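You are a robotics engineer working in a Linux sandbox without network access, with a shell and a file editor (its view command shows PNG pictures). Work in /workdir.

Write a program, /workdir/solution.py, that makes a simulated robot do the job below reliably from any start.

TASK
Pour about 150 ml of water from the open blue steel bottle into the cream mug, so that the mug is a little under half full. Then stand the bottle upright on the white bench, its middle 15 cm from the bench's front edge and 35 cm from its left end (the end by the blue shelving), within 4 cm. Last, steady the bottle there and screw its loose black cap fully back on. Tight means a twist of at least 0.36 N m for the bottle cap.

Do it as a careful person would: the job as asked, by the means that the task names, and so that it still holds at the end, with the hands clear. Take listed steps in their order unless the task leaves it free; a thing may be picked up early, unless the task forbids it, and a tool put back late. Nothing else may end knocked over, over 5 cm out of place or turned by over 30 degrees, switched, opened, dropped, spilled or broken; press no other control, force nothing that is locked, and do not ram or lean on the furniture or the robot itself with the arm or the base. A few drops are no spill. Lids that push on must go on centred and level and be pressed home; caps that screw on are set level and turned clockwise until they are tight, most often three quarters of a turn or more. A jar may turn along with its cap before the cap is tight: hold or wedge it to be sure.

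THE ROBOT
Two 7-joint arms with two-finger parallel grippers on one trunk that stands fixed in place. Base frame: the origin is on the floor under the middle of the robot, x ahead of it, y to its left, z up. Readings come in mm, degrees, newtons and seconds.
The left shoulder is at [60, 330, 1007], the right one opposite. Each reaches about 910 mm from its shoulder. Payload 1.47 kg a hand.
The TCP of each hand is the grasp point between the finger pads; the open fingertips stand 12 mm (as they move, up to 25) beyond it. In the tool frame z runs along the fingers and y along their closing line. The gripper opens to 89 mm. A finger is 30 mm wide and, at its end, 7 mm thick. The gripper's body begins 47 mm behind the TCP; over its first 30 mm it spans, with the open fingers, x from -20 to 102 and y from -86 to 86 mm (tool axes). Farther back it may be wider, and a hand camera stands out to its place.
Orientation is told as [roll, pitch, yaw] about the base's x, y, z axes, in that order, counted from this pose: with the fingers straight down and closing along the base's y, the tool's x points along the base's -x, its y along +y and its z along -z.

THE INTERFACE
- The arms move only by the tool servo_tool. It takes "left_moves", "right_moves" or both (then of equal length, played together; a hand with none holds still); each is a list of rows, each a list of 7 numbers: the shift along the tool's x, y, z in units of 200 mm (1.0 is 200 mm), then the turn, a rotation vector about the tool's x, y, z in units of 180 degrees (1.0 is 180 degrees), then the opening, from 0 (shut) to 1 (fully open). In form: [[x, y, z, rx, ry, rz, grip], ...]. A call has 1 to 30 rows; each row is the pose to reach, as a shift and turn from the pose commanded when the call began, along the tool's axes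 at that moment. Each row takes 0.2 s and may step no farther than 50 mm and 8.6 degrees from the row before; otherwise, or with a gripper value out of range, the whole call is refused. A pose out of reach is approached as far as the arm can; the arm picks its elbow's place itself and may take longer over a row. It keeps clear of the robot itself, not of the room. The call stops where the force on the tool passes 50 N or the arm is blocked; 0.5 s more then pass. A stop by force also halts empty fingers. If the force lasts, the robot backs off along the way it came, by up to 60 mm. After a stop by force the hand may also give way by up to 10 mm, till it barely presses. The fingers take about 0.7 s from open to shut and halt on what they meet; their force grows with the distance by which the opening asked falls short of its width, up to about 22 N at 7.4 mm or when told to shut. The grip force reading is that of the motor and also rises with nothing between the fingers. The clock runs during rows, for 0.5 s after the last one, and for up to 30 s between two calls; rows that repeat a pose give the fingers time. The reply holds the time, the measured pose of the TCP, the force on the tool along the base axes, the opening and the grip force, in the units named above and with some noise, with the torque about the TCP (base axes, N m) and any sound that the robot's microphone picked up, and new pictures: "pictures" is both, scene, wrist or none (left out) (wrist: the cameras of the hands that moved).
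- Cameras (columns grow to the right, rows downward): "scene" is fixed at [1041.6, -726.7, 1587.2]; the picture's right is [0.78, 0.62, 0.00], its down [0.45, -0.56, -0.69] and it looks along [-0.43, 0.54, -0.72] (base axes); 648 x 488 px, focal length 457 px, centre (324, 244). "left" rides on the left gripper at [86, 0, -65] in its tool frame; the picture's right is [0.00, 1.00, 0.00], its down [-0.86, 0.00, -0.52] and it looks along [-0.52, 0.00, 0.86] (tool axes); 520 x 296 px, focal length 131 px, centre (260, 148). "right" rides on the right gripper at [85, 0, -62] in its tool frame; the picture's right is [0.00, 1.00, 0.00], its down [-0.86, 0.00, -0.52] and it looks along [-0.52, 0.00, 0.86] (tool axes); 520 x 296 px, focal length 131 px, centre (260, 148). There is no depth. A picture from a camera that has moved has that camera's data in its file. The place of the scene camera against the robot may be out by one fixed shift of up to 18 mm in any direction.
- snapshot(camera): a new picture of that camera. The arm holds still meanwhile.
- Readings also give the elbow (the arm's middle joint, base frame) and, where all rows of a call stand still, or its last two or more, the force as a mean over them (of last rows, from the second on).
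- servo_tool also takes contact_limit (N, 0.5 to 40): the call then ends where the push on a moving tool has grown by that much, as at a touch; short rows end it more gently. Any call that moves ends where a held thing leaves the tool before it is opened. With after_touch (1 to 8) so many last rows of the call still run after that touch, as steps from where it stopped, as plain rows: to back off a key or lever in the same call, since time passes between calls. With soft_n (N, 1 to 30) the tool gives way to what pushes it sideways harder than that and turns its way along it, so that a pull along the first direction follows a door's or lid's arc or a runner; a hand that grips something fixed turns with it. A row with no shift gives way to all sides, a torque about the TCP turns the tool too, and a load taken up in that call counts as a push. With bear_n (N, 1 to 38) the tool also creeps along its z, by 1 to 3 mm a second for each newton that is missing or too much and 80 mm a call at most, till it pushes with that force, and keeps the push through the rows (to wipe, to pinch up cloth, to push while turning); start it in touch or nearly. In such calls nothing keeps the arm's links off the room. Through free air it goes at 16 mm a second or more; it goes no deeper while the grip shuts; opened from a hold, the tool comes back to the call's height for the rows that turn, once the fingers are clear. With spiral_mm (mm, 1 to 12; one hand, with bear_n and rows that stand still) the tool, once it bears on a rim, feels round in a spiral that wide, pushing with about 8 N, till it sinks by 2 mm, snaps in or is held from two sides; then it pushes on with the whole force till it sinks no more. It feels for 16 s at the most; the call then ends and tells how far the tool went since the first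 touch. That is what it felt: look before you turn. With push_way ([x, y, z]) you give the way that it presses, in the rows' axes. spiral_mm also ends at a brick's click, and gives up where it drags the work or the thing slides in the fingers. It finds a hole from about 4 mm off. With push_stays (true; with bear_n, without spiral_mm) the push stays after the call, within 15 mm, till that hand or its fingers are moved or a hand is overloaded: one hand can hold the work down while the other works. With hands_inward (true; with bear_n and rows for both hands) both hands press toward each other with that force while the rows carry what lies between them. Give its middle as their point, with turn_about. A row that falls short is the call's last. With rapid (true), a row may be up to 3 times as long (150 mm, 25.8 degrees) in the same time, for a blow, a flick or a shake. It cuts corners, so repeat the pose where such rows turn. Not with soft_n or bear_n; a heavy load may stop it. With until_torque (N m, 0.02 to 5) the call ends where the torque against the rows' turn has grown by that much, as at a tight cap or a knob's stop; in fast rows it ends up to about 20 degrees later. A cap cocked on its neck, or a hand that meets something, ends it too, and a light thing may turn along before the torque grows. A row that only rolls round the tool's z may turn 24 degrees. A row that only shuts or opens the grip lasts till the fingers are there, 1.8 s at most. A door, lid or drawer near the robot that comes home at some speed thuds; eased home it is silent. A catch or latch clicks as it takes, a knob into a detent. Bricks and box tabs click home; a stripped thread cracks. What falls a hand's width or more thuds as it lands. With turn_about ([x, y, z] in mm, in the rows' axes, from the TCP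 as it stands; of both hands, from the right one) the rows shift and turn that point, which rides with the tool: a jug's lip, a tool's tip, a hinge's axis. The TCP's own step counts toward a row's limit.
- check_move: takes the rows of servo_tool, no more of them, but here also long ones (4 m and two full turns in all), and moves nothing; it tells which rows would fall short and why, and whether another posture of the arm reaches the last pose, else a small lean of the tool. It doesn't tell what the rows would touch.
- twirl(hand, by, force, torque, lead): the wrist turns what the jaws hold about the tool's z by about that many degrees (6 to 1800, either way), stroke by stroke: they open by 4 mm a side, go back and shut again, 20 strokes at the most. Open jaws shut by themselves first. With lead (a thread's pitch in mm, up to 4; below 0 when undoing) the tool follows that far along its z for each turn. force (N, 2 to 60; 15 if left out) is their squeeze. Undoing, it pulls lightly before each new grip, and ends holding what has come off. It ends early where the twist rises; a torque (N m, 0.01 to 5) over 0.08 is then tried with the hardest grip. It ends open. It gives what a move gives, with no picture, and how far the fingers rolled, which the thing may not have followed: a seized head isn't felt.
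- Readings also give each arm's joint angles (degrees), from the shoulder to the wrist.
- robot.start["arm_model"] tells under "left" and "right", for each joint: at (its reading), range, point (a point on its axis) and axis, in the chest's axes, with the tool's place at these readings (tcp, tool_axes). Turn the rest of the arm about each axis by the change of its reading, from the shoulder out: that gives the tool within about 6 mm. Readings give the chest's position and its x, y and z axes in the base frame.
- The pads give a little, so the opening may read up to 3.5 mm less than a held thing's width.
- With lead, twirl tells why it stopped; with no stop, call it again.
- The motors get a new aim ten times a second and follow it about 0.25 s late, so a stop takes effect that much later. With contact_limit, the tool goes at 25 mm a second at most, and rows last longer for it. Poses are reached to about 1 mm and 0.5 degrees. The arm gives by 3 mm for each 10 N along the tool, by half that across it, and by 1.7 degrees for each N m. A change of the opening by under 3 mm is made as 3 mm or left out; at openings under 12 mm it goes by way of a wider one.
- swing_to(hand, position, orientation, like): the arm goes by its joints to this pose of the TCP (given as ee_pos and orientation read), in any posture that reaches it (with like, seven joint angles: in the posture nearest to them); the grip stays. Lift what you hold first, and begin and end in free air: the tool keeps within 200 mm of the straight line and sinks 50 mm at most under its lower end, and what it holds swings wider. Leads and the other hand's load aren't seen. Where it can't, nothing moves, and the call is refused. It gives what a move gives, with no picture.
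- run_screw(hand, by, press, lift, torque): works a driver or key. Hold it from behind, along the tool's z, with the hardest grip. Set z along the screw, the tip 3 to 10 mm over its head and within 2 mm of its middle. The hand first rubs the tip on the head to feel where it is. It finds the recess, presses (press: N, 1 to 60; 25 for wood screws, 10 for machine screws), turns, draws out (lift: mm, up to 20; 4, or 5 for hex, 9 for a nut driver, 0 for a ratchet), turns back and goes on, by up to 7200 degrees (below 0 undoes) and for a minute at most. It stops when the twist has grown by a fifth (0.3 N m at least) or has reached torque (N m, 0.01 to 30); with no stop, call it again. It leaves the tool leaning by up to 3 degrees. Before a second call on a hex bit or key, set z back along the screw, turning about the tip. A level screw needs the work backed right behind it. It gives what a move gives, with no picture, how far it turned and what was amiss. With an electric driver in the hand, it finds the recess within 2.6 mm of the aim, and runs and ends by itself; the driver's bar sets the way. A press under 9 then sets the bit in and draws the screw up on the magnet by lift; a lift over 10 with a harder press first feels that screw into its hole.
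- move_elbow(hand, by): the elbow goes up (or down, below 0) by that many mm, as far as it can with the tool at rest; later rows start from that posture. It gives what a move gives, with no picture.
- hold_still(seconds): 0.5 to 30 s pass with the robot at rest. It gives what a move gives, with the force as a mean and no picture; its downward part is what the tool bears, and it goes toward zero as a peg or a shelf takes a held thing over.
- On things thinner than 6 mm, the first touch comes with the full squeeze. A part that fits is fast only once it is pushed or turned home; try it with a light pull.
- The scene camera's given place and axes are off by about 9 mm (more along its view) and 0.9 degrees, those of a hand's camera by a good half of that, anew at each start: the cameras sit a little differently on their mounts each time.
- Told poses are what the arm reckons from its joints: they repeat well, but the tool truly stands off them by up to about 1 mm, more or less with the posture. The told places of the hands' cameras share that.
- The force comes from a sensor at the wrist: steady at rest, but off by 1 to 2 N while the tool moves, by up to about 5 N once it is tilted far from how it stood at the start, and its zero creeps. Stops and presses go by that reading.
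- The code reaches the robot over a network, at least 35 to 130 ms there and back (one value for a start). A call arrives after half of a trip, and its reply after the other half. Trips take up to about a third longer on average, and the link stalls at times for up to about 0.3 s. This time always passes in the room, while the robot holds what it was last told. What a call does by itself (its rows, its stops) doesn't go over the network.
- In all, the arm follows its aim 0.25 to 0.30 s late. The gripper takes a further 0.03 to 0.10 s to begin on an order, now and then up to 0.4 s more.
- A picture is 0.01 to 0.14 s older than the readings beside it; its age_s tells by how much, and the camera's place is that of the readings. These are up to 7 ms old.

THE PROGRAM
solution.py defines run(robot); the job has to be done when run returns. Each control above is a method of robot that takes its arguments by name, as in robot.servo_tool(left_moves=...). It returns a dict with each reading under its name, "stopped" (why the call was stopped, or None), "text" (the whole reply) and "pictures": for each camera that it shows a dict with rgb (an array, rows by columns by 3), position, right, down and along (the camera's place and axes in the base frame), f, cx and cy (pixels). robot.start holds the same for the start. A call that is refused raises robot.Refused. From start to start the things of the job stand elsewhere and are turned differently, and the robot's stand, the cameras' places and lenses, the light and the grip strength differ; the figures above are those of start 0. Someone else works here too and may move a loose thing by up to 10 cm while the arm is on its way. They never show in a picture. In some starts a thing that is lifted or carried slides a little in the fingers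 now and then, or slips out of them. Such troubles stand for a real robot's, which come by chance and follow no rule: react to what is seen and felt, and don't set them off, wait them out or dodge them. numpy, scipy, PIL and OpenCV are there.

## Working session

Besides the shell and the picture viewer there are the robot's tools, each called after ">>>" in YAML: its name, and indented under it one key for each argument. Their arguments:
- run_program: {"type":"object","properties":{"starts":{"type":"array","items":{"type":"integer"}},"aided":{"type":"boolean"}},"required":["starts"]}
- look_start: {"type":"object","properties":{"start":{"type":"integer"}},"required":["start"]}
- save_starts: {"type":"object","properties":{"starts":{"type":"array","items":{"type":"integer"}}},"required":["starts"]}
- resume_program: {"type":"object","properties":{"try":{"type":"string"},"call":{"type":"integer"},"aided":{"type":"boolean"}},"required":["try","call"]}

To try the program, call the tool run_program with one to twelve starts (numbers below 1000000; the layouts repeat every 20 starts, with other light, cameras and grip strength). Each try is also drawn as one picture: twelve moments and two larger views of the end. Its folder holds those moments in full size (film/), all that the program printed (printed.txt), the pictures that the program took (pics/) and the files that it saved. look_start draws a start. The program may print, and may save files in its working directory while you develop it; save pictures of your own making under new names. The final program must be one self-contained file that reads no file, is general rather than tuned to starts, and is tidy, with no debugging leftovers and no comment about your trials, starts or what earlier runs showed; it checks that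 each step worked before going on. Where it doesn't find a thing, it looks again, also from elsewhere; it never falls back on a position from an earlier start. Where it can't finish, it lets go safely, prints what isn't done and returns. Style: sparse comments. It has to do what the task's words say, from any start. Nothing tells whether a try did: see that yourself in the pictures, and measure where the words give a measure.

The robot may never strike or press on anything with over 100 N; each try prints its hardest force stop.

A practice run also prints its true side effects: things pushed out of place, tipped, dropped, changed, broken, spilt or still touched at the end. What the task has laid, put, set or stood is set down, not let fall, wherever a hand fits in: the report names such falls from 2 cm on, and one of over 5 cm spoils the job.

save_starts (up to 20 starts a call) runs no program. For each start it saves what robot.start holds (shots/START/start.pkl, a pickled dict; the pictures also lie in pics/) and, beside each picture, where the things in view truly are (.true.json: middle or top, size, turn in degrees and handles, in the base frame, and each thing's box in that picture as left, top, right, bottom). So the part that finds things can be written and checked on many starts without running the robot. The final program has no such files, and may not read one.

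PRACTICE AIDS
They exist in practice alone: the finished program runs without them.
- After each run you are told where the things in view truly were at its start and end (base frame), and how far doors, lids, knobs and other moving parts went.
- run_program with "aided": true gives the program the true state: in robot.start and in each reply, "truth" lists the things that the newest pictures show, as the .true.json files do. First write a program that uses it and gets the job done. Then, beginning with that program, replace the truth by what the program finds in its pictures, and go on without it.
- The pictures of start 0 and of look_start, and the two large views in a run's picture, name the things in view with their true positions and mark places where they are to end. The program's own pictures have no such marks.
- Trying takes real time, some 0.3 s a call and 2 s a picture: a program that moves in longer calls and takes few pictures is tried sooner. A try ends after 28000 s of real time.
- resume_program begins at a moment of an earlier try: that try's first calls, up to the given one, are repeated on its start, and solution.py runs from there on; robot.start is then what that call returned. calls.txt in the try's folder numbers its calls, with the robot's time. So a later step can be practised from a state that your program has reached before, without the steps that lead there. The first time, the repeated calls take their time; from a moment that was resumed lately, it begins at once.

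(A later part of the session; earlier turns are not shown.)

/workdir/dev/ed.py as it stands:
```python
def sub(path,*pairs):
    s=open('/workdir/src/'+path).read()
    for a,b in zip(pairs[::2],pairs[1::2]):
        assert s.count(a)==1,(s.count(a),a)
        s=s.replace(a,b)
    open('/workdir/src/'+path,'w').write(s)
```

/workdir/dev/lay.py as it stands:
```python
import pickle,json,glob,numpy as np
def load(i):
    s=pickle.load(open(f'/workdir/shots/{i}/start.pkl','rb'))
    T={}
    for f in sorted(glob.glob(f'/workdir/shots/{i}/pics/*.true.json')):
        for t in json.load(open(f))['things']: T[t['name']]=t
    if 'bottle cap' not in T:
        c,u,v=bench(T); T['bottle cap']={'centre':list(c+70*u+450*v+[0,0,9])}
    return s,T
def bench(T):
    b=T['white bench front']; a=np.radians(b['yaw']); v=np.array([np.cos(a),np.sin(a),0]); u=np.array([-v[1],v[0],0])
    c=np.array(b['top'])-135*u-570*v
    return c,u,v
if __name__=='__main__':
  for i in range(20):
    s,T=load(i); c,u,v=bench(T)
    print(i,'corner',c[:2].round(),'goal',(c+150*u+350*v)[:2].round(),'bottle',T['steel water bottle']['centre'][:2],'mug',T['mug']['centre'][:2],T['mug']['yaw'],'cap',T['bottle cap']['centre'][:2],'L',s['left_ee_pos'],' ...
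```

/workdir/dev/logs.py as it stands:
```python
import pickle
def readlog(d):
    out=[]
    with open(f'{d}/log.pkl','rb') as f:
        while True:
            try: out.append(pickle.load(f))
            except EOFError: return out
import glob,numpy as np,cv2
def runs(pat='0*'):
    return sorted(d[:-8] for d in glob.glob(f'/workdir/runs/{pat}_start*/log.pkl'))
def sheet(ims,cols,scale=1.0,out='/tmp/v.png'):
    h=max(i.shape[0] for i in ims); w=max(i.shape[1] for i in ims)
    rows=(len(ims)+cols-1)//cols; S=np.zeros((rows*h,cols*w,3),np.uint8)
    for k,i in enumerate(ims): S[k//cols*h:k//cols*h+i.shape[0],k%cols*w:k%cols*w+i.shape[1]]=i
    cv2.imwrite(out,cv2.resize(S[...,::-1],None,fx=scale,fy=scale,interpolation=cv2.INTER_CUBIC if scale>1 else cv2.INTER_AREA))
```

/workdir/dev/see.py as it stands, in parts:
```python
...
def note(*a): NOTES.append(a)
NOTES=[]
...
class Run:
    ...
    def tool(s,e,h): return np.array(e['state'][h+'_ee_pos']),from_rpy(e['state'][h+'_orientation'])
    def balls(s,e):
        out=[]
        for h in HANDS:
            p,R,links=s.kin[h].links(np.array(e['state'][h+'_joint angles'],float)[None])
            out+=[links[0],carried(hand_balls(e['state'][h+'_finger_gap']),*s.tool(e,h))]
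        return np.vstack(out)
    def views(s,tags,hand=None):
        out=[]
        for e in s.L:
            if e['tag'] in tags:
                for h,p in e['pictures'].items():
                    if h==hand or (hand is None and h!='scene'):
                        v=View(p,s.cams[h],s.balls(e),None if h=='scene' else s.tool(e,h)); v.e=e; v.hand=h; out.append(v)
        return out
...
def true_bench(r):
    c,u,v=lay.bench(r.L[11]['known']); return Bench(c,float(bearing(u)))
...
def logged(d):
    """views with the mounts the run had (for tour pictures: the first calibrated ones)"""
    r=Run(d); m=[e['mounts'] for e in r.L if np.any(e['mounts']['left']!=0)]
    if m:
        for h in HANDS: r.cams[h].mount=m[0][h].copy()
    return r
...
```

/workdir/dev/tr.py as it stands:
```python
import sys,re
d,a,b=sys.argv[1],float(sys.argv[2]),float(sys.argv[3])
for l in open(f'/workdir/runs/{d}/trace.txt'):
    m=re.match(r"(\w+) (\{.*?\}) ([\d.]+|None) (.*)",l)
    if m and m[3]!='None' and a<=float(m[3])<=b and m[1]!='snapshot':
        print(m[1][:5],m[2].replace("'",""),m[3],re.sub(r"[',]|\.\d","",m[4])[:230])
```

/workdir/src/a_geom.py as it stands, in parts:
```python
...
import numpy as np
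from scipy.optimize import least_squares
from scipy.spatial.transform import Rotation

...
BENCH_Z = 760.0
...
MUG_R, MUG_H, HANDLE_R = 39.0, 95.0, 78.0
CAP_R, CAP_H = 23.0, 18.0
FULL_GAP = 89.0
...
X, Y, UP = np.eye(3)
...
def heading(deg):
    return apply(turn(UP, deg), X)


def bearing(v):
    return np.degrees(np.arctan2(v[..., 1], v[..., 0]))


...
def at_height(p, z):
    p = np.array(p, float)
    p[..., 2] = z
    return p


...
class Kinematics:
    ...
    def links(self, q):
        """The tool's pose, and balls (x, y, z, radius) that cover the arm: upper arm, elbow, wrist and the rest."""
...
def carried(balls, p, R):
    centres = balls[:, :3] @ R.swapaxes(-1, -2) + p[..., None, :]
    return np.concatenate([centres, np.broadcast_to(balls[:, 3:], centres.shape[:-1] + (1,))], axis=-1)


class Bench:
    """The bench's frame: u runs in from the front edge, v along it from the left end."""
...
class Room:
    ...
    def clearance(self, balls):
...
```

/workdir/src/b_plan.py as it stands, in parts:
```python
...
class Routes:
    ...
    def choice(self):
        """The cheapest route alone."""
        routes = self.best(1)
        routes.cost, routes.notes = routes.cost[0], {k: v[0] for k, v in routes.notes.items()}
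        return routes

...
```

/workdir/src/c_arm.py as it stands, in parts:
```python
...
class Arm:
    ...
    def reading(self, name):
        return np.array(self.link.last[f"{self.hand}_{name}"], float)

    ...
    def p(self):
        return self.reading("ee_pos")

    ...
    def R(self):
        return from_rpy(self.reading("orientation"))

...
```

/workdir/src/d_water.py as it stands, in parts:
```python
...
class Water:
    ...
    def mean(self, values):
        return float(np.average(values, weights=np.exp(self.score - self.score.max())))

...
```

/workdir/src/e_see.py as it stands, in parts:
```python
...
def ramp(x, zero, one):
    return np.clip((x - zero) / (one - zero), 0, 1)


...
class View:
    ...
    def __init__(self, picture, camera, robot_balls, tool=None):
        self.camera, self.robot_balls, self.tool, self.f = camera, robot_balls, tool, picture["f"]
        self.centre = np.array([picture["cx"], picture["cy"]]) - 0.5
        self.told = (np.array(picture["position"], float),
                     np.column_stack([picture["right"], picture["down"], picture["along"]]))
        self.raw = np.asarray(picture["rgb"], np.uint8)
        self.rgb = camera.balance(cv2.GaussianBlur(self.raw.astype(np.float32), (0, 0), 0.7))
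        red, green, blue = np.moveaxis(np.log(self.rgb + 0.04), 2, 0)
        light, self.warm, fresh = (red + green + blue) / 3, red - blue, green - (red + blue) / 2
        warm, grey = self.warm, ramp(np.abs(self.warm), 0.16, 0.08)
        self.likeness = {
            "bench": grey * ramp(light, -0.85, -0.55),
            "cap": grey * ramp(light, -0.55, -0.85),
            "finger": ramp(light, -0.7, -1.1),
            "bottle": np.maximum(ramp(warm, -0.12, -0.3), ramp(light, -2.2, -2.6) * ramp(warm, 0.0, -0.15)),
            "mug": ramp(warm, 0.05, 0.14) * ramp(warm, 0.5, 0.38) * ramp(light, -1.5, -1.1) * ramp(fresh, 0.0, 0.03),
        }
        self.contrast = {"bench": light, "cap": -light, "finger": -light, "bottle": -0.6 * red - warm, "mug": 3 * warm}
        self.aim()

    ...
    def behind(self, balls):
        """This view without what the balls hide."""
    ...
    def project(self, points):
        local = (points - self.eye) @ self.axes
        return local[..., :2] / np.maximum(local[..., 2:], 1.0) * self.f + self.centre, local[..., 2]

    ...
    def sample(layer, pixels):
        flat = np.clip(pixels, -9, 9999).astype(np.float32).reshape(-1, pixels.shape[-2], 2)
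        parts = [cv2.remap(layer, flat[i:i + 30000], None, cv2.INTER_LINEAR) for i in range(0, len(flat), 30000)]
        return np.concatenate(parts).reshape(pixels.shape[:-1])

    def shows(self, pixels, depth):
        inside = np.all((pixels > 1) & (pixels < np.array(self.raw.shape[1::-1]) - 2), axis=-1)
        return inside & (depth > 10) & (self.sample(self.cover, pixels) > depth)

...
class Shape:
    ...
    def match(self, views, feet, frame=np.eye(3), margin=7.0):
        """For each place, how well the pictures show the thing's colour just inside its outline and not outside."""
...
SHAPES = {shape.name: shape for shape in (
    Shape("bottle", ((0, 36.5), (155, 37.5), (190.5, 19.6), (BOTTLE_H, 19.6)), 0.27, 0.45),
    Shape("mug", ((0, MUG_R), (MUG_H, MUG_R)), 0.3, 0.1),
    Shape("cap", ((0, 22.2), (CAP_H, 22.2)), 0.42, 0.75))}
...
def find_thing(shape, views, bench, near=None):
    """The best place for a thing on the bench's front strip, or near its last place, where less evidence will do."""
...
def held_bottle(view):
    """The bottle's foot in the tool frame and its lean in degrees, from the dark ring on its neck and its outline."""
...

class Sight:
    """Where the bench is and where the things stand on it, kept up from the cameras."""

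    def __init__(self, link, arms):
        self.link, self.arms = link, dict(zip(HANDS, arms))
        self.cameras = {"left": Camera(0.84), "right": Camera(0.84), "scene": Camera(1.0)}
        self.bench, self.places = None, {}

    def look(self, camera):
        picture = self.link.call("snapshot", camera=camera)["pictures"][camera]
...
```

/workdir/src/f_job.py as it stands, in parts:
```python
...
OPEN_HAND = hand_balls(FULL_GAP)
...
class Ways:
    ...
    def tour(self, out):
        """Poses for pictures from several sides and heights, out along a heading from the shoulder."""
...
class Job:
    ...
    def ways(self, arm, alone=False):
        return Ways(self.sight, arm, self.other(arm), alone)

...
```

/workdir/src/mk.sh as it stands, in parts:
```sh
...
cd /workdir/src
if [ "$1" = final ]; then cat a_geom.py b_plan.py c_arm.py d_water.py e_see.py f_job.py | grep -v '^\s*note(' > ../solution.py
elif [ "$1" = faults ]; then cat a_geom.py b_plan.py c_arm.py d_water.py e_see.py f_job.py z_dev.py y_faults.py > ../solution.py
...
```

```bash
cd /workdir/runs; for d in 02[12]*; do echo $d $(grep -h "held \[\|^weight\|SETBACK\|^poured" $d/notes.txt | tr -d '[]' | awk '$1=="held"{printf "%.0f/%.0f ",-$2,$5} $1=="weight"{printf "| "} $1=="SETBACK"{printf "S "} $1=="poured"{printf "P "}'); done; python3 ../dev/tr.py 022_start3003 80 100 | cut -c1-100; grep -h thud 02[12]*/trace.txt 019*/trace.txt | wc -l; grep -l thud 0*/trace.txt
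```

```text
021_start1001 | 118/0 118/1 124/2 130/3 130/3 P 131/3 133/3 S | 118/0 118/0 118/0
021_start1004 | 119/1 119/1 119/1 119/1 P 119/0 119/1 119/1
021_start1012 | 116/1 116/1 116/2 118/2 118/2 P 117/2 117/2 118/1
021_start1013 | 118/1 118/1 118/1 119/1 119/0 P 119/1 119/1 119/1
021_start1014 | 118/0 118/0 118/1 118/1 P 118/0 117/0
021_start1015 | 118/1 117/0 118/0 117/1 P 118/1 117/1 117/0
021_start1017 | 118/2 118/1 118/1 118/1 P 117/1 118/1 118/1
021_start1018 | 118/1 119/1 119/0 119/1 P 118/1 118/1 119/1
021_start1019 | 117/1 117/1 118/1 118/1 117/1 P 118/1 117/1 117/0
021_start1020 | 118/1 118/1 118/0 117/1 P 118/1 123/1 123/1
021_start1021 | 117/0 116/1 118/1 117/1 117/1 P 117/1 117/1 117/3 118/1
021_start1024 | 118/1 118/1 117/0 117/1 P 118/2 119/2 120/2
022_start3000 S S | 118/1 117/1 118/0 118/0 P 118/1 118/1 117/1
022_start3001 | 117/0 117/1 117/1 118/0 P S | 117/1 117/1 117/1 114/3 P 117/1 S | 116/1 116/1 116/1 117/1
022_start3002 | 118/1 118/1 117/1 118/0 118/1 P 118/1 118/1 118/0 S | 118/0 118/0
022_start3003 | 149/1 S | 131/1 S | 118/1 118/1 119/0 P S 118/1 118/0 118/0 P 118/1 118/1 118/1
022_start3004 | 117/1 123/2 123/1 122/1 P S | 118/1 118/1 S
022_start3005 | 116/1 117/1 117/1 117/1 118/1 P 117/2 117/2 117/1 S S S S
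022_start3006 | 133/1 S | 118/1 118/1 118/1 118/1 P 122/4 122/3 122/3 S S
022_start3007 | 131/0 S | 119/1 119/1 119/1 119/0 119/0 P 120/0 118/1 S S S S S S S S
022_start3008 | 117/1 117/1 117/0 117/1 P 117/1 S | 118/0 117/0 118/0 S S
022_start3009 | 117/0 118/0 117/0 117/0 117/0 P S | 118/1 118/0 118/0 118/1 118/1
022_start3011 | 118/1 119/1 S 118/1 118/1 118/1 P 118/1 118/1 118/0
022_start3016 | 118/1 118/0 118/0 118/0 118/1 118/0 P 117/0 118/0 117/1 118/0 118/1 S
servo {contact_limit: 6} 80.4 (l [618 -22 877] [-0 0 -0] 88) (r [360 -450 1177] [-0 -0 -0] 88)  
hold_ {seconds: 0.5} 81.5 (l [617 -22 877] [-0 -0 -0] 88) (r [360 -450 1177] [-0 0 0] 88)  
servo {contact_limit: 6} 83.4 (l [644 -22 877] [-0 -0 -0] 88) (r [360 -450 1177] [0 -0 -0] 88)  
hold_ {seconds: 0.5} 84.4 (l [644 -23 877] [-0 0 -0] 88) (r [360 -450 1177] [0 -0 0] 88)  
servo {} 86.2 (l [644 -23 877] [-0 0 -0] 75) (r [360 -450 1177] [-0 -0 -0] 88)  
servo {} 87.3 (l [644 -22 889] [-0 0 -5] 75) (r [360 -450 1177] [0 0 0] 88)  
hold_ {seconds: 0.5} 88.4 (l [644 -22 889] [-0 0 -5] 75) (r [360 -450 1177] [0 -0 0] 88)  
servo {} 89.4 (l [644 -22 898] [-0 0 -5] 75) (r [360 -450 1177] [0 0 0] 88)  
hold_ {seconds: 0.5} 90.4 (l [644 -22 897] [-0 0 -5] 75) (r [360 -450 1177] [0 -0 -0] 88)  
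servo {} 91.5 (l [645 -23 909] [-0 -0 -1] 76) (r [360 -450 1177] [0 0 0] 88)  
hold_ {seconds: 0.5} 92.6 (l [644 -23 908] [-0 1 1] 75) (r [360 -450 1177] [-0 0 0] 88)  
servo {contact_limit: 3} 93.9 (l [644 -23 908] [0 -0 -2] 75) (r [360 -450 1177] [0 0 0] 88) stopped 
servo {} 95.0 (l [644 -23 908] [-0 -0 -0] 88) (r [360 -450 1177] [0 0 0] 88)  
servo {} 97.2 (l [559 -21 909] [-0 -0 -0] 88) (r [360 -450 1177] [0 0 0] 88)  
servo {} 99.7 (l [560 -21 1099] [-0 -0 -1] 88) (r [360 -450 1177] [0 -0 0] 88)  
2
022_start3007/trace.txt
022_start3008/trace.txt
```

```bash
cd /workdir/dev; cat > l1.py <<'EOF'
from see import *
ims=[]
for d in runs('022')[:6]:
    r=logged(d); V=r.views(('after',))[-5:]
    for v in (V[0],V[2],V[3],V[4]) if V else ():
        im=v.raw.copy(); 
        if v.tool[1][2,1]*1<0: pass
        cv2.putText(im,r.name[-4:]+' %.0f'%np.degrees(np.arccos(v.tool[1][2,0])),(5,20),0,0.7,(255,0,0),2); ims.append(im)
sheet(ims,4,0.8)
EOF
python3 l1.py
```

```text
Traceback (most recent call last):
  File "/workdir/dev/l1.py", line 5, in <module>
    for v in (V[0],V[2],V[3],V[4]) if V else ():
                   ~^^^
IndexError: list index out of range
```

View /tmp/v.png

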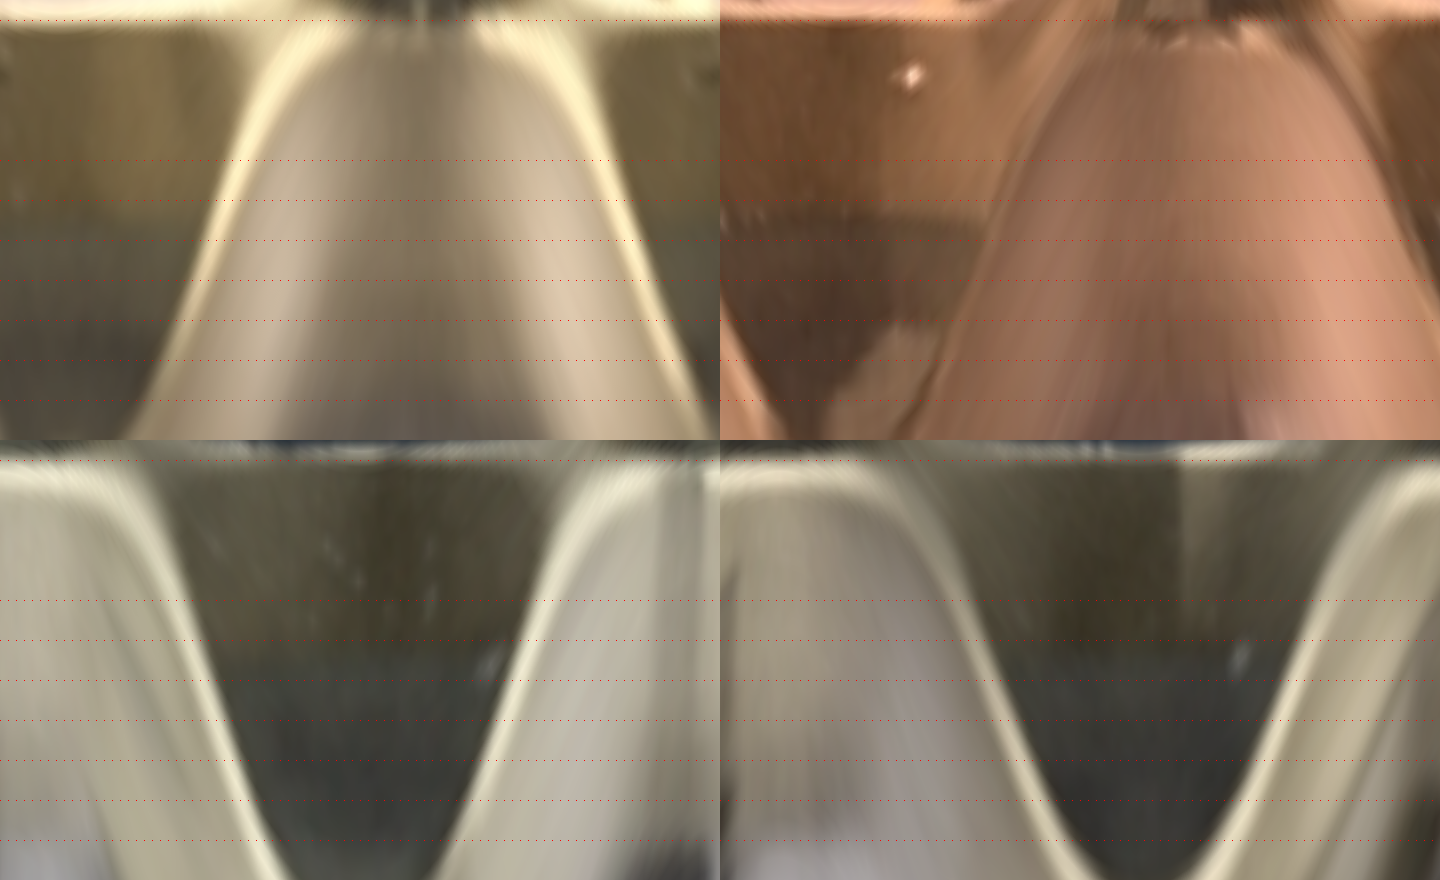

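```bash
cd /workdir/dev; sed -i 's/ if V else ()/ if len(V)==5 else ()/; s/\[:6\]/[:8]/' l1.py; python3 l1.py
```

```text
(no output)
```

View /tmp/v.png

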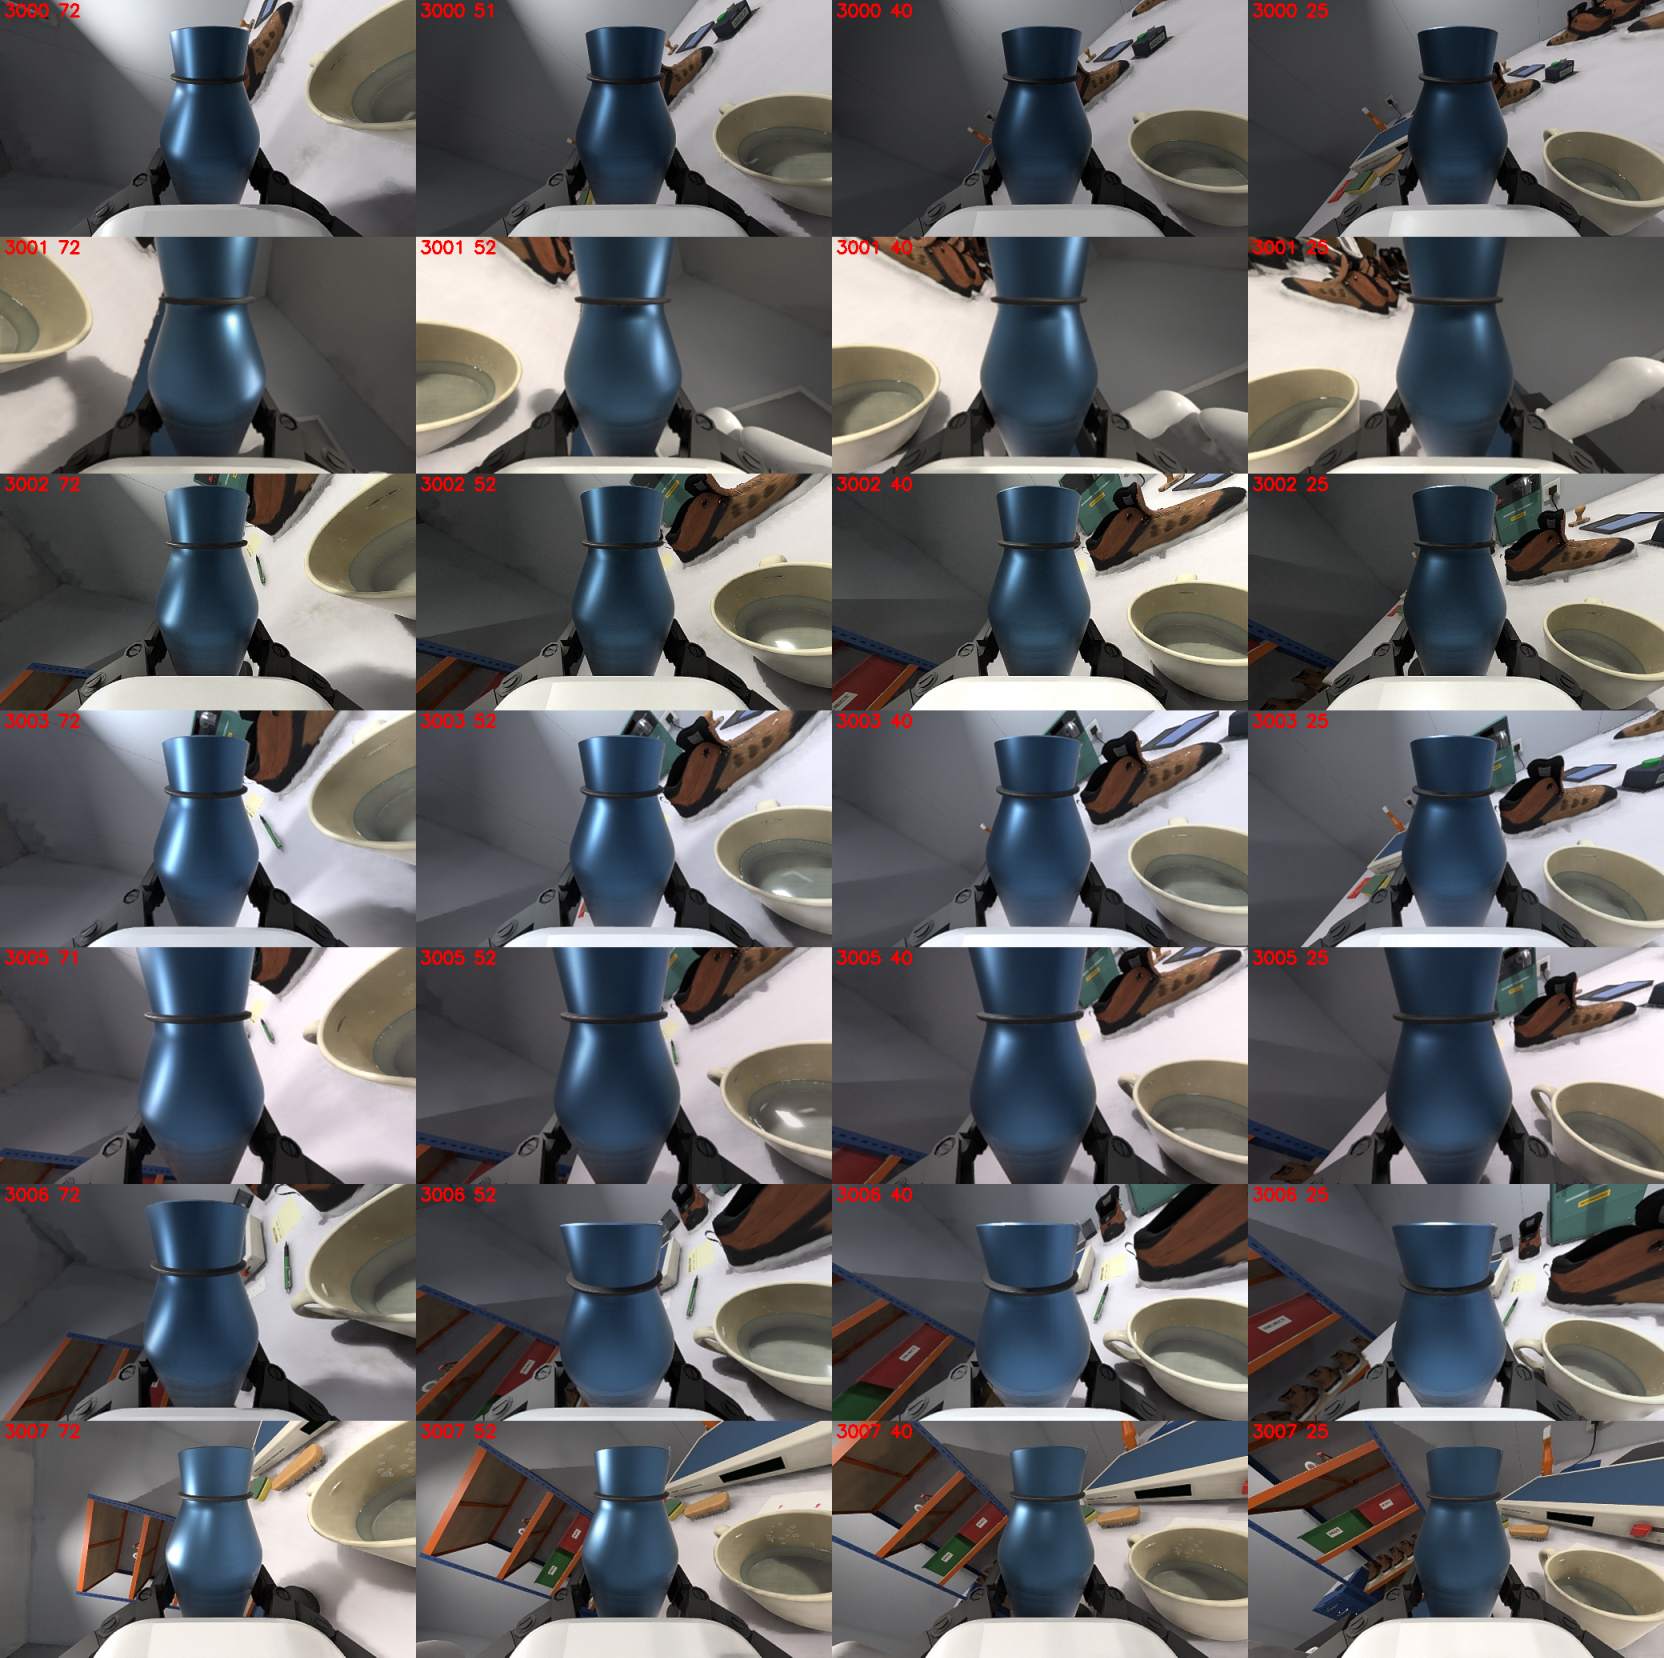

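```bash
cd /workdir/dev; cat > l2.py <<'EOF'
from see import *
import m2
def wall(v,foot,R_IN=36.0,fan=30):
    z=np.arange(0.0,100.0,0.25)
    P=foot+R_IN*heading(bearing(foot-v.eye)+np.linspace(-fan,fan,31))+z[:,None,None]*UP
    px,dep=v.project(P); ok=v.shows(px,dep)
    return z,px,ok
def level(v,foot,ims=None):
    z,px,ok=wall(v,foot)
    w=v.sample(v.warm,px); l=v.sample(v.contrast['bench'],px)
    k=8
    d=np.where(ok[2*k:]&ok[:-2*k],w[2*k:]-w[:-2*k],np.nan); zz=z[k:-k]
    with warnings.catch_warnings():
        warnings.simplefilter('ignore'); d=np.nan_to_num(np.nanmedian(d,1))
        dl=np.nan_to_num(np.nanmedian(np.where(ok[2*k:]&ok[:-2*k],l[2*k:]-l[:-2*k],np.nan),1))
    d=d*(zz>15)*(zz<80); ww=d.clip(0)**3*(np.abs(zz-zz[d.argmax()])<4)
    dl=dl*(zz>85); wl=dl.clip(0)**3+1e-12
    if ims is not None:
        ims.append(cv2.resize(np.stack([v.sample(np.ascontiguousarray(v.rgb[...,i]),px) for i in range(3)],2)[::-1].clip(0,1)*255,(62,400)).astype(np.uint8))
    return ww@zz/(ww.sum()+1e-12),d.max(),wl@zz/wl.sum()
if __name__=='__main__':
  ims=[]; A=[]
  for d in runs('022'):
    r=logged(d); r.views(('survey',)); V=r.views(('after',))[-5:]
    if len(V)<5: continue
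    b=true_bench(r); out=[]
    for v in V:
        f=held_bottle(v); w=v.behind(SHAPES['bottle'].balls(f.foot,f.frame)); g=find_thing(SHAPES['mug'],[w],b,v.e['places']['mug'])
        out.append(level(w,at_height(g.foot,760),ims))
    out=np.array(out); t=[float(l.split()[1]) for l in open(d+'/notes.txt') if l.startswith('poured')][-1]; pk=m2.level(d)
    print(r.name[-4:],t,'peek',np.round(pk[:2],1) if pk else None,'level',out[:,0].round(1),'step',out[:,1].round(2),'rim',out[:,2].round(1)); A.append(out)
  A=np.array(A); print(A.mean(0).T); 
  for c in (0,0.5,1): X=A[...,0]-c*(A[...,2]-95); X=X-X.mean(0); print(c,(X-X.mean(1,keepdims=True)).std(0),X.mean(1).round(1))
  sheet(ims,25)
EOF
python3 l2.py
```

```text
3000 147.03 peek [42.5 35.4] level [42.4 41.8 41.5 41.6 41.8] step [0.18 0.15 0.12 0.12 0.12] rim [94.9 94.6 94.4 94.3 94.2]
3001 146.84 peek None level [42.5 41.8 41.8 41.7 42.1] step [0.23 0.14 0.12 0.13 0.13] rim [94.6 94.6 94.6 94.5 94.3]
3002 143.03 peek [47.  36.3] level [47.2 47.5 46.6 46.6 46.4] step [0.23 0.17 0.15 0.13 0.12] rim [95.2 95.5 94.9 95.1 94.6]
3003 142.8 peek [46.5 36.1] level [45.5 45.2 45.1 45.3 45.5] step [0.19 0.16 0.13 0.12 0.12] rim [94.7 94.5 94.4 94.5 94.6]
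3005 149.93 peek [40.4 35.8] level [39.9 39.2 40.3 40.6 40.4] step [0.22 0.17 0.13 0.13 0.12] rim [95.3 95.2 95.2 95.  94.7]
3006 150.36 peek [49.  36.2] level [46.8 46.7 46.8 47.7 48.4] step [0.24 0.2  0.16 0.15 0.13] rim [94.5 94.4 94.7 94.8 95.2]
3007 144.32 peek None level [40.6 41.4 36.8 36.6 36.7] step [0.2  0.17 0.14 0.13 0.11] rim [95.9 96.5 94.3 94.2 94.1]
3008 144.71 peek [45.5 35.6] level [43.8 43.4 43.1 42.8 43.3] step [0.18 0.14 0.11 0.1  0.09] rim [95.1 95.  94.6 94.3 94.3]
3011 144.04 peek None level [44.4 44.1 44.5 43.9 45.9] step [0.23 0.18 0.15 0.12 0.13] rim [94.  94.  94.7 94.5 95.6]
3016 145.59 peek [45.6 35.5] level [45.2 44.9 44.6 44.7 43.8] step [0.16 0.13 0.11 0.1  0.11] rim [94.2 94.3 94.  94.1 93.2]
[[43.84 43.58 43.11 43.15 43.45]
 [ 0.21  0.16  0.13  0.12  0.12]
 [94.84 94.87 94.59 94.54 94.48]]
0 [0.69 1.03 0.47 0.64 0.84] [-1.6 -1.4  3.4  1.9 -3.3  3.9 -5.  -0.2  1.1  1.2]
0.5 [0.54 0.8  0.36 0.53 0.6 ] [-1.5 -1.4  3.2  2.  -3.6  3.8 -5.2 -0.2  1.2  1.6]
1 [0.42 0.61 0.26 0.44 0.42] [-1.4 -1.3  3.   2.1 -3.8  3.8 -5.3 -0.2  1.2  1.9]
```

View /tmp/v.png

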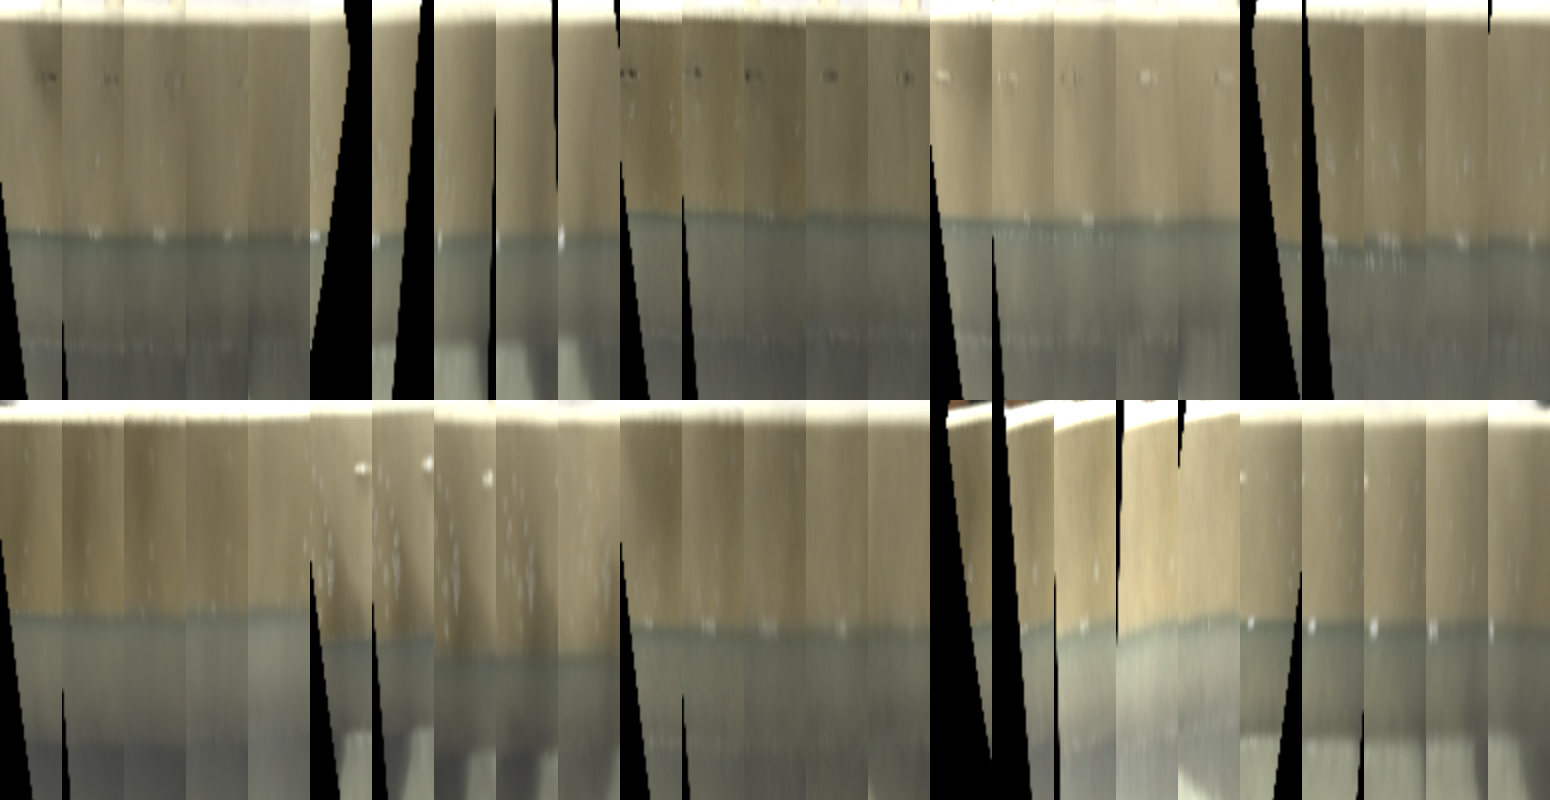

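```bash
cd /workdir/dev; PYTHONPATH=/workdir/dev python3 - <<'EOF'
from ed import sub
sub('a_geom.py','''from scipy.optimize import least_squares
''','''from scipy.ndimage import gaussian_filter1d, minimum_filter1d
from scipy.optimize import least_squares
''','''CAP_R, CAP_H''','''MUG_INNER_R, MUG_FLOOR = 36.0, 7.5
CAP_R, CAP_H''')
sub('e_see.py','''class Sight:
''','''def water_in_mug(view, foot):
    """The volume under the line where the mug's far wall turns from cream to grey, or None if no line shows."""
    z = np.arange(5.0, MUG_H + 15, 0.25)
    wall = foot + MUG_INNER_R * heading(bearing(foot - view.eye) + np.linspace(-35, 35, 29)) + z[:, None, None] * UP
    pixels, depth = view.project(wall)
    shown = minimum_filter1d(view.shows(pixels, depth), 25, axis=0)

    def step(layer, low, high):
        rise = gaussian_filter1d(view.sample(layer, pixels), (5), axis=0, order=1) * shown
        rise[(z < low) | (z > high)] = 0
        return z[rise.argmax(axis=0)], rise.max(axis=0)

    (line, line_rise), (rim, rim_rise) = step(view.warm, 14, MUG_H - 12), step(view.light, MUG_H - 8, MUG_H + 8)
    eye = view.eye[2] - BENCH_Z
    levels = (eye - (eye - line) * (eye - MUG_H) / (eye - rim))[np.minimum(line_rise, rim_rise) > 0.003]
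    note("   water", len(levels), np.percentile(levels, (0, 25, 50, 75, 100)) if len(levels) else None, np.median(line_rise) * 100, np.median(rim_rise) * 100)
    if len(levels) < 6 or np.ptp(np.percentile(levels, (25, 75))) > 2:
        return None
    return (np.median(levels) - MUG_FLOOR) * np.pi * MUG_INNER_R ** 2 / 1000


class Sight:
''','''        light, self.warm, fresh = (red + green + blue) / 3, red - blue, green - (red + blue) / 2
        warm, grey = self.warm, ramp(np.abs(self.warm), 0.16, 0.08)
''','''        light, warm = self.light, self.warm = (red + green + blue) / 3, red - blue
        fresh, grey = green - (red + blue) / 2, ramp(np.abs(warm), 0.16, 0.08)
''','(5), axis','5, axis')
EOF
cat > l3.py <<'EOF'
from see import *
A=[]
for d in runs('022'):
    r=logged(d); r.views(('survey',)); b=true_bench(r)
    for tag in ('before','after'):
      V=r.views((tag,))[-5:] if tag=='after' else r.views((tag,))[:3]; out=[]; S=[]
      for v in V:
        f=held_bottle(v); w=v.behind(SHAPES['bottle'].balls(f.foot,f.frame)); g=find_thing(SHAPES['mug'],[w],b,v.e['places']['mug'])
        ml=water_in_mug(w,at_height(g.foot,760)); n=NOTES[-1]; out.append(np.nan if ml is None else ml); S.append('%d/%.1f/%.2f/%.1f'%(n[1],n[2][3]-n[2][1] if n[1] else 0,n[3],n[4]))
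      print(r.name[-4:],tag,np.round(out),*S)
      if tag=='after' and len(V)==5: A.append(out)
A=np.array(A); print(np.nanmean(A,0),np.nanstd(A-np.nanmean(A,1,keepdims=True),0))
EOF
python3 l3.py
```

```text
Traceback (most recent call last):
  File "<stdin>", line 2, in <module>
  File "/workdir/dev/ed.py", line 4, in sub
    assert s.count(a)==1,(s.count(a),a)
           ^^^^^^^^^^^^^
AssertionError: (2, 'CAP_R, CAP_H')
Traceback (most recent call last):
  File "/workdir/dev/l3.py", line 9, in <module>
    ml=water_in_mug(w,at_height(g.foot,760)); n=NOTES[-1]; out.append(np.nan if ml is None else ml); S.append('%d/%.1f/%.2f/%.1f'%(n[1],n[2][3]-n[2][1] if n[1] else 0,n[3],n[4]))
       ^^^^^^^^^^^^
NameError: name 'water_in_mug' is not defined
```

```bash
cd /workdir/dev; PYTHONPATH=/workdir/dev python3 - <<'EOF'
from ed import sub
sub('a_geom.py','''from scipy.optimize import least_squares
''','''from scipy.ndimage import gaussian_filter1d, minimum_filter1d
from scipy.optimize import least_squares
''','''CAP_R, CAP_H = ''','''MUG_INNER_R, MUG_FLOOR = 36.0, 7.5
CAP_R, CAP_H = ''')
sub('e_see.py','''class Sight:
''','''def water_in_mug(view, foot):
    """The volume under the line where the mug's far wall turns from cream to grey, or None if no line shows."""
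    z = np.arange(5.0, MUG_H + 15, 0.25)
    wall = foot + MUG_INNER_R * heading(bearing(foot - view.eye) + np.linspace(-35, 35, 29)) + z[:, None, None] * UP
    pixels, depth = view.project(wall)
    shown = minimum_filter1d(view.shows(pixels, depth), 25, axis=0)

    def step(layer, low, high):
        rise = gaussian_filter1d(view.sample(layer, pixels), 5, axis=0, order=1) * shown
        rise[(z < low) | (z > high)] = 0
        return z[rise.argmax(axis=0)], rise.max(axis=0)

    (line, line_rise), (rim, rim_rise) = step(view.warm, 14, MUG_H - 12), step(view.light, MUG_H - 8, MUG_H + 8)
    eye = view.eye[2] - BENCH_Z
    levels = (eye - (eye - line) * (eye - MUG_H) / (eye - rim))[np.minimum(line_rise, rim_rise) > 0.003]
    note("   water", len(levels), np.percentile(levels, (0, 25, 50, 75, 100)) if len(levels) else None, np.median(line_rise) * 100, np.median(rim_rise) * 100)
    if len(levels) < 6 or np.ptp(np.percentile(levels, (25, 75))) > 2:
        return None
    return (np.median(levels) - MUG_FLOOR) * np.pi * MUG_INNER_R ** 2 / 1000


class Sight:
''','''        light, self.warm, fresh = (red + green + blue) / 3, red - blue, green - (red + blue) / 2
        warm, grey = self.warm, ramp(np.abs(self.warm), 0.16, 0.08)
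''','''        light, warm = self.light, self.warm = (red + green + blue) / 3, red - blue
        fresh, grey = green - (red + blue) / 2, ramp(np.abs(warm), 0.16, 0.08)
''')
EOF
python3 l3.py
```

```text
3000 before [nan nan nan] 0/0.0/0.07/4.0 0/0.0/0.06/4.1 0/0.0/0.08/4.3
3000 after [143. 141. 141. 143. 144.] 24/0.4/1.11/4.7 29/0.4/0.93/4.3 29/0.5/0.77/4.1 29/0.7/0.78/4.1 29/0.5/0.72/4.0
3001 before [nan nan nan] 0/0.0/0.06/4.3 3/0.3/0.10/4.8 0/0.0/0.05/3.5
3001 after [145. 143. 142. 142. 145.] 10/0.5/0.02/3.0 15/0.4/0.78/2.8 25/0.4/0.74/3.1 24/0.3/0.76/3.1 25/0.5/0.82/3.4
3002 before [ nan 307.  nan] 0/0.0/0.12/4.8 6/0.4/0.14/5.1 2/1.5/0.14/5.3
3002 after [161. 160. 160. 159. 160.] 25/0.5/1.42/5.5 26/0.3/1.07/5.2 29/0.8/0.93/5.3 29/0.4/0.83/4.9 29/0.4/0.72/4.9
3003 before [nan nan nan] 29/5.7/0.53/2.4 0/0.0/0.06/3.2 0/0.0/0.05/3.2
3003 after [157. 156. 155. 156. 156.] 23/0.4/1.17/4.1 27/0.5/0.98/3.5 29/0.4/0.82/3.3 29/0.4/0.72/3.3 29/0.2/0.73/3.3
3004 before [nan nan nan] 0/0.0/0.06/3.8 0/0.0/0.08/3.9 0/0.0/0.07/4.1
3004 after [157.] 20/0.8/1.07/4.7
3005 before [nan nan nan] 0/0.0/0.08/3.8 0/0.0/0.08/4.0 0/0.0/0.08/4.4
3005 after [ nan 131. 131. 133. 135.] 17/20.4/0.60/4.5 20/1.1/1.09/4.4 28/1.2/0.88/4.0 28/1.0/0.83/3.9 26/0.9/0.73/3.9
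3006 before [nan nan nan] 0/0.0/0.07/4.5 0/0.0/0.06/5.0 0/0.0/0.07/5.6
3006 after [163. 163. 163. 164. 165.] 23/0.2/1.49/5.7 29/0.5/1.21/5.6 29/0.6/1.00/5.1 29/0.5/0.92/5.1 29/0.3/0.84/4.4
3007 before [nan nan nan] 0/0.0/0.06/3.4 5/0.5/0.06/3.5 0/0.0/0.05/3.3
3007 after [129. 127. 124. 124. 125.] 28/0.5/1.20/3.3 28/0.7/1.07/3.3 29/0.8/0.87/3.5 29/0.9/0.84/3.6 29/0.8/0.72/3.2
3008 before [nan nan nan] 0/0.0/0.10/3.5 0/0.0/0.11/3.8 0/0.0/0.12/4.2
3008 after [148. 146. 146. 147. 149.] 23/0.7/1.09/4.7 28/0.7/0.89/4.3 29/1.4/0.76/4.0 29/1.2/0.65/3.8 29/0.7/0.59/3.6
3009 before [nan nan nan] 0/0.0/0.12/3.7 0/0.0/0.11/3.1 0/0.0/0.12/3.1
3009 after []
3011 before [nan nan nan] 0/0.0/0.12/4.0 0/0.0/0.15/4.9 0/0.0/0.12/5.1
3011 after [152. 150. 150. 151. 152.] 13/0.6/0.12/5.5 16/0.7/1.03/4.9 26/0.5/0.91/5.0 24/0.4/0.87/4.5 24/0.4/0.87/3.9
3016 before [nan nan nan] 0/0.0/0.06/3.6 2/0.0/0.05/2.8 2/0.1/0.08/2.8
3016 after [157. 156. 156. 156. 157.] 25/0.4/0.95/3.1 29/0.6/0.82/3.0 29/0.8/0.68/2.9 29/0.7/0.65/3.1 29/0.7/0.70/3.5
[150.59 147.32 146.84 147.49 148.73] [0.93 0.78 0.45 0.81 1.01]
```

```bash
cd /workdir/dev; cat > plan.py <<'EOF'
import sys,time,types
from logs import *
NOTES=[]
def note(*a): NOTES.append(a)
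for f in ('a_geom','b_plan','c_arm','d_water','e_see','f_job'): exec(open(f'/workdir/src/{f}.py').read())
np.set_printoptions(precision=1,suppress=True,linewidth=200)
def job_at(state,bench,places):
    j=Job(types.SimpleNamespace(start=dict(state),Refused=KeyError)); j.sight.bench=bench; j.sight.places=dict(places); return j
EOF
cat > s1.py <<'EOF'
from plan import *
L=readlog('/workdir/runs/022_start3000'); e=[e for e in L if e['tag']=='survey' and e['state']['time']>61][0]
j=job_at(e['state'],Bench(np.array([501.24,550.77,760]),-0.09),e['places']); print(e['places'])
arm=j.arms[0]; a0=job_at(L[0]['state'],None,{}).arms[0]
routes,poses=j.ways(arm).tour(a0.ahead); pl=routes.choice(); q0=arm.reading('joint angles'); print(q0,pl['posture'],pl.cost)
room=j.ways(arm).room()
for s in np.linspace(0,1,21):
    q=q0+s*(pl['posture']-q0); p,R,links=arm.kin.links(q[None]); print(round(s,2),p[0],R[0,:,2],room.clearance(carried(OPEN_HAND,p,R)),room.clearance(links[:,1:]))
EOF
python3 s1.py
```

```text
{'bottle': array([632.7, -74. , 760. ]), 'mug': array([ 559.9, -203.9,  760. ]), 'cap': array([569.6,  99.5, 760. ])}
[ 122.2   68.8  -96.2  117.   174.1   16.  -106.2] [ 22.6  -5.7   5.2  92.5  10.2  90.6 -75.4] 1.3194492198337935
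0.0 [ 553.   -44.9 1100.6] [ 0.9 -0.3  0. ] [126.5] [-44.1]
0.05 [ 577.4  -45.5 1062.9] [ 0.9 -0.4 -0.1] [81.2] [-42.3]
0.1 [ 595.   -48.3 1025.3] [ 0.9 -0.4 -0.2] [43.] [-30.1]
0.15 [605.9 -53.5 990. ] [ 0.8 -0.5 -0.3] [24.9] [-11.6]
0.2 [610.  -61.2 958.9] [ 0.7 -0.5 -0.4] [14.6] [9.8]
0.25 [608.2 -71.1 933.7] [ 0.7 -0.6 -0.5] [-6.1] [32.2]
0.3 [601.4 -82.5 916. ] [ 0.5 -0.6 -0.5] [-16.] [54.7]
0.35 [590.6 -94.4 906.6] [ 0.4 -0.7 -0.6] [-16.] [65.]
0.4 [ 577.  -105.7  905.6] [ 0.3 -0.7 -0.6] [-18.] [61.1]
0.45 [ 561.5 -115.   912.5] [ 0.2 -0.8 -0.6] [-18.] [59.]
0.5 [ 545.2 -121.   926.3] [ 0.1 -0.8 -0.6] [-17.3] [61.6]
0.55 [ 528.7 -122.6  945.4] [-0.  -0.8 -0.6] [0.3] [70.8]
0.6 [ 512.5 -119.1  968.3] [-0.1 -0.8 -0.6] [10.6] [87.2]
0.65 [ 497.2 -110.1  993.2] [-0.2 -0.7 -0.6] [33.4] [110.3]
0.7 [ 483.2  -95.7 1018.6] [-0.2 -0.7 -0.7] [62.2] [138.8]
0.75 [ 470.9  -76.  1043.5] [-0.3 -0.6 -0.7] [91.] [155.]
0.8 [ 460.5  -51.6 1067.4] [-0.3 -0.6 -0.8] [117.6] [158.3]
0.85 [ 452.1  -22.9 1090.4] [-0.2 -0.5 -0.8] [145.6] [162.1]
0.9 [ 445.5    9.3 1112.8] [-0.2 -0.4 -0.9] [175.8] [166.1]
0.95 [ 440.3   44.5 1135.6] [-0.1 -0.3 -0.9] [209.8] [169.5]
1.0 [ 435.4   81.8 1160. ] [-0.  -0.2 -1. ] [247.] [171.6]
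```

```bash
cd /workdir/dev; cat > s2.py <<'EOF'
from plan import *
import re
n=0
for d in runs('019')+runs('02[12]'):
    L=readlog(d)
    plans=[(l.split()[0],np.array(re.search(r'\[(.*)\]',l)[1].split(),float)) for l in open(d+'/notes.txt') if re.match(r'(take|steady) ',l)]
    Q=[]; last=None
    for e in L:
        h=list(e['pictures'])[0]
        if e['tag']=='grip_bottle' and e['state'][h+'_ee_pos'][2]>1090: Q.append(np.array(e['state'][h+'_joint angles']))
    if len(Q)!=len(plans): print(d[-13:],len(Q),len(plans))
    for (k,p),q in zip(plans,Q):
        n+=1
        if np.abs(p-q).max()>6 or p[5]<-10: print(d[-13:],k,p,q-p)
print(n); k=job_at(L[0]['state'],None,{}).arms[0].kin; print(k.low,k.high)
EOF
python3 s2.py
```

```text
022_start3000 take [ 81.4  21.9 -34.8 128.4  34.4 -55.4  -7.3] [ 40.8  46.9 -61.5 -11.4 139.7  71.4 -98.9]
87
[-175. -116. -175.   -3. -175.  -95. -175.] [175. 118. 175. 181. 175. 178. 175.]
```

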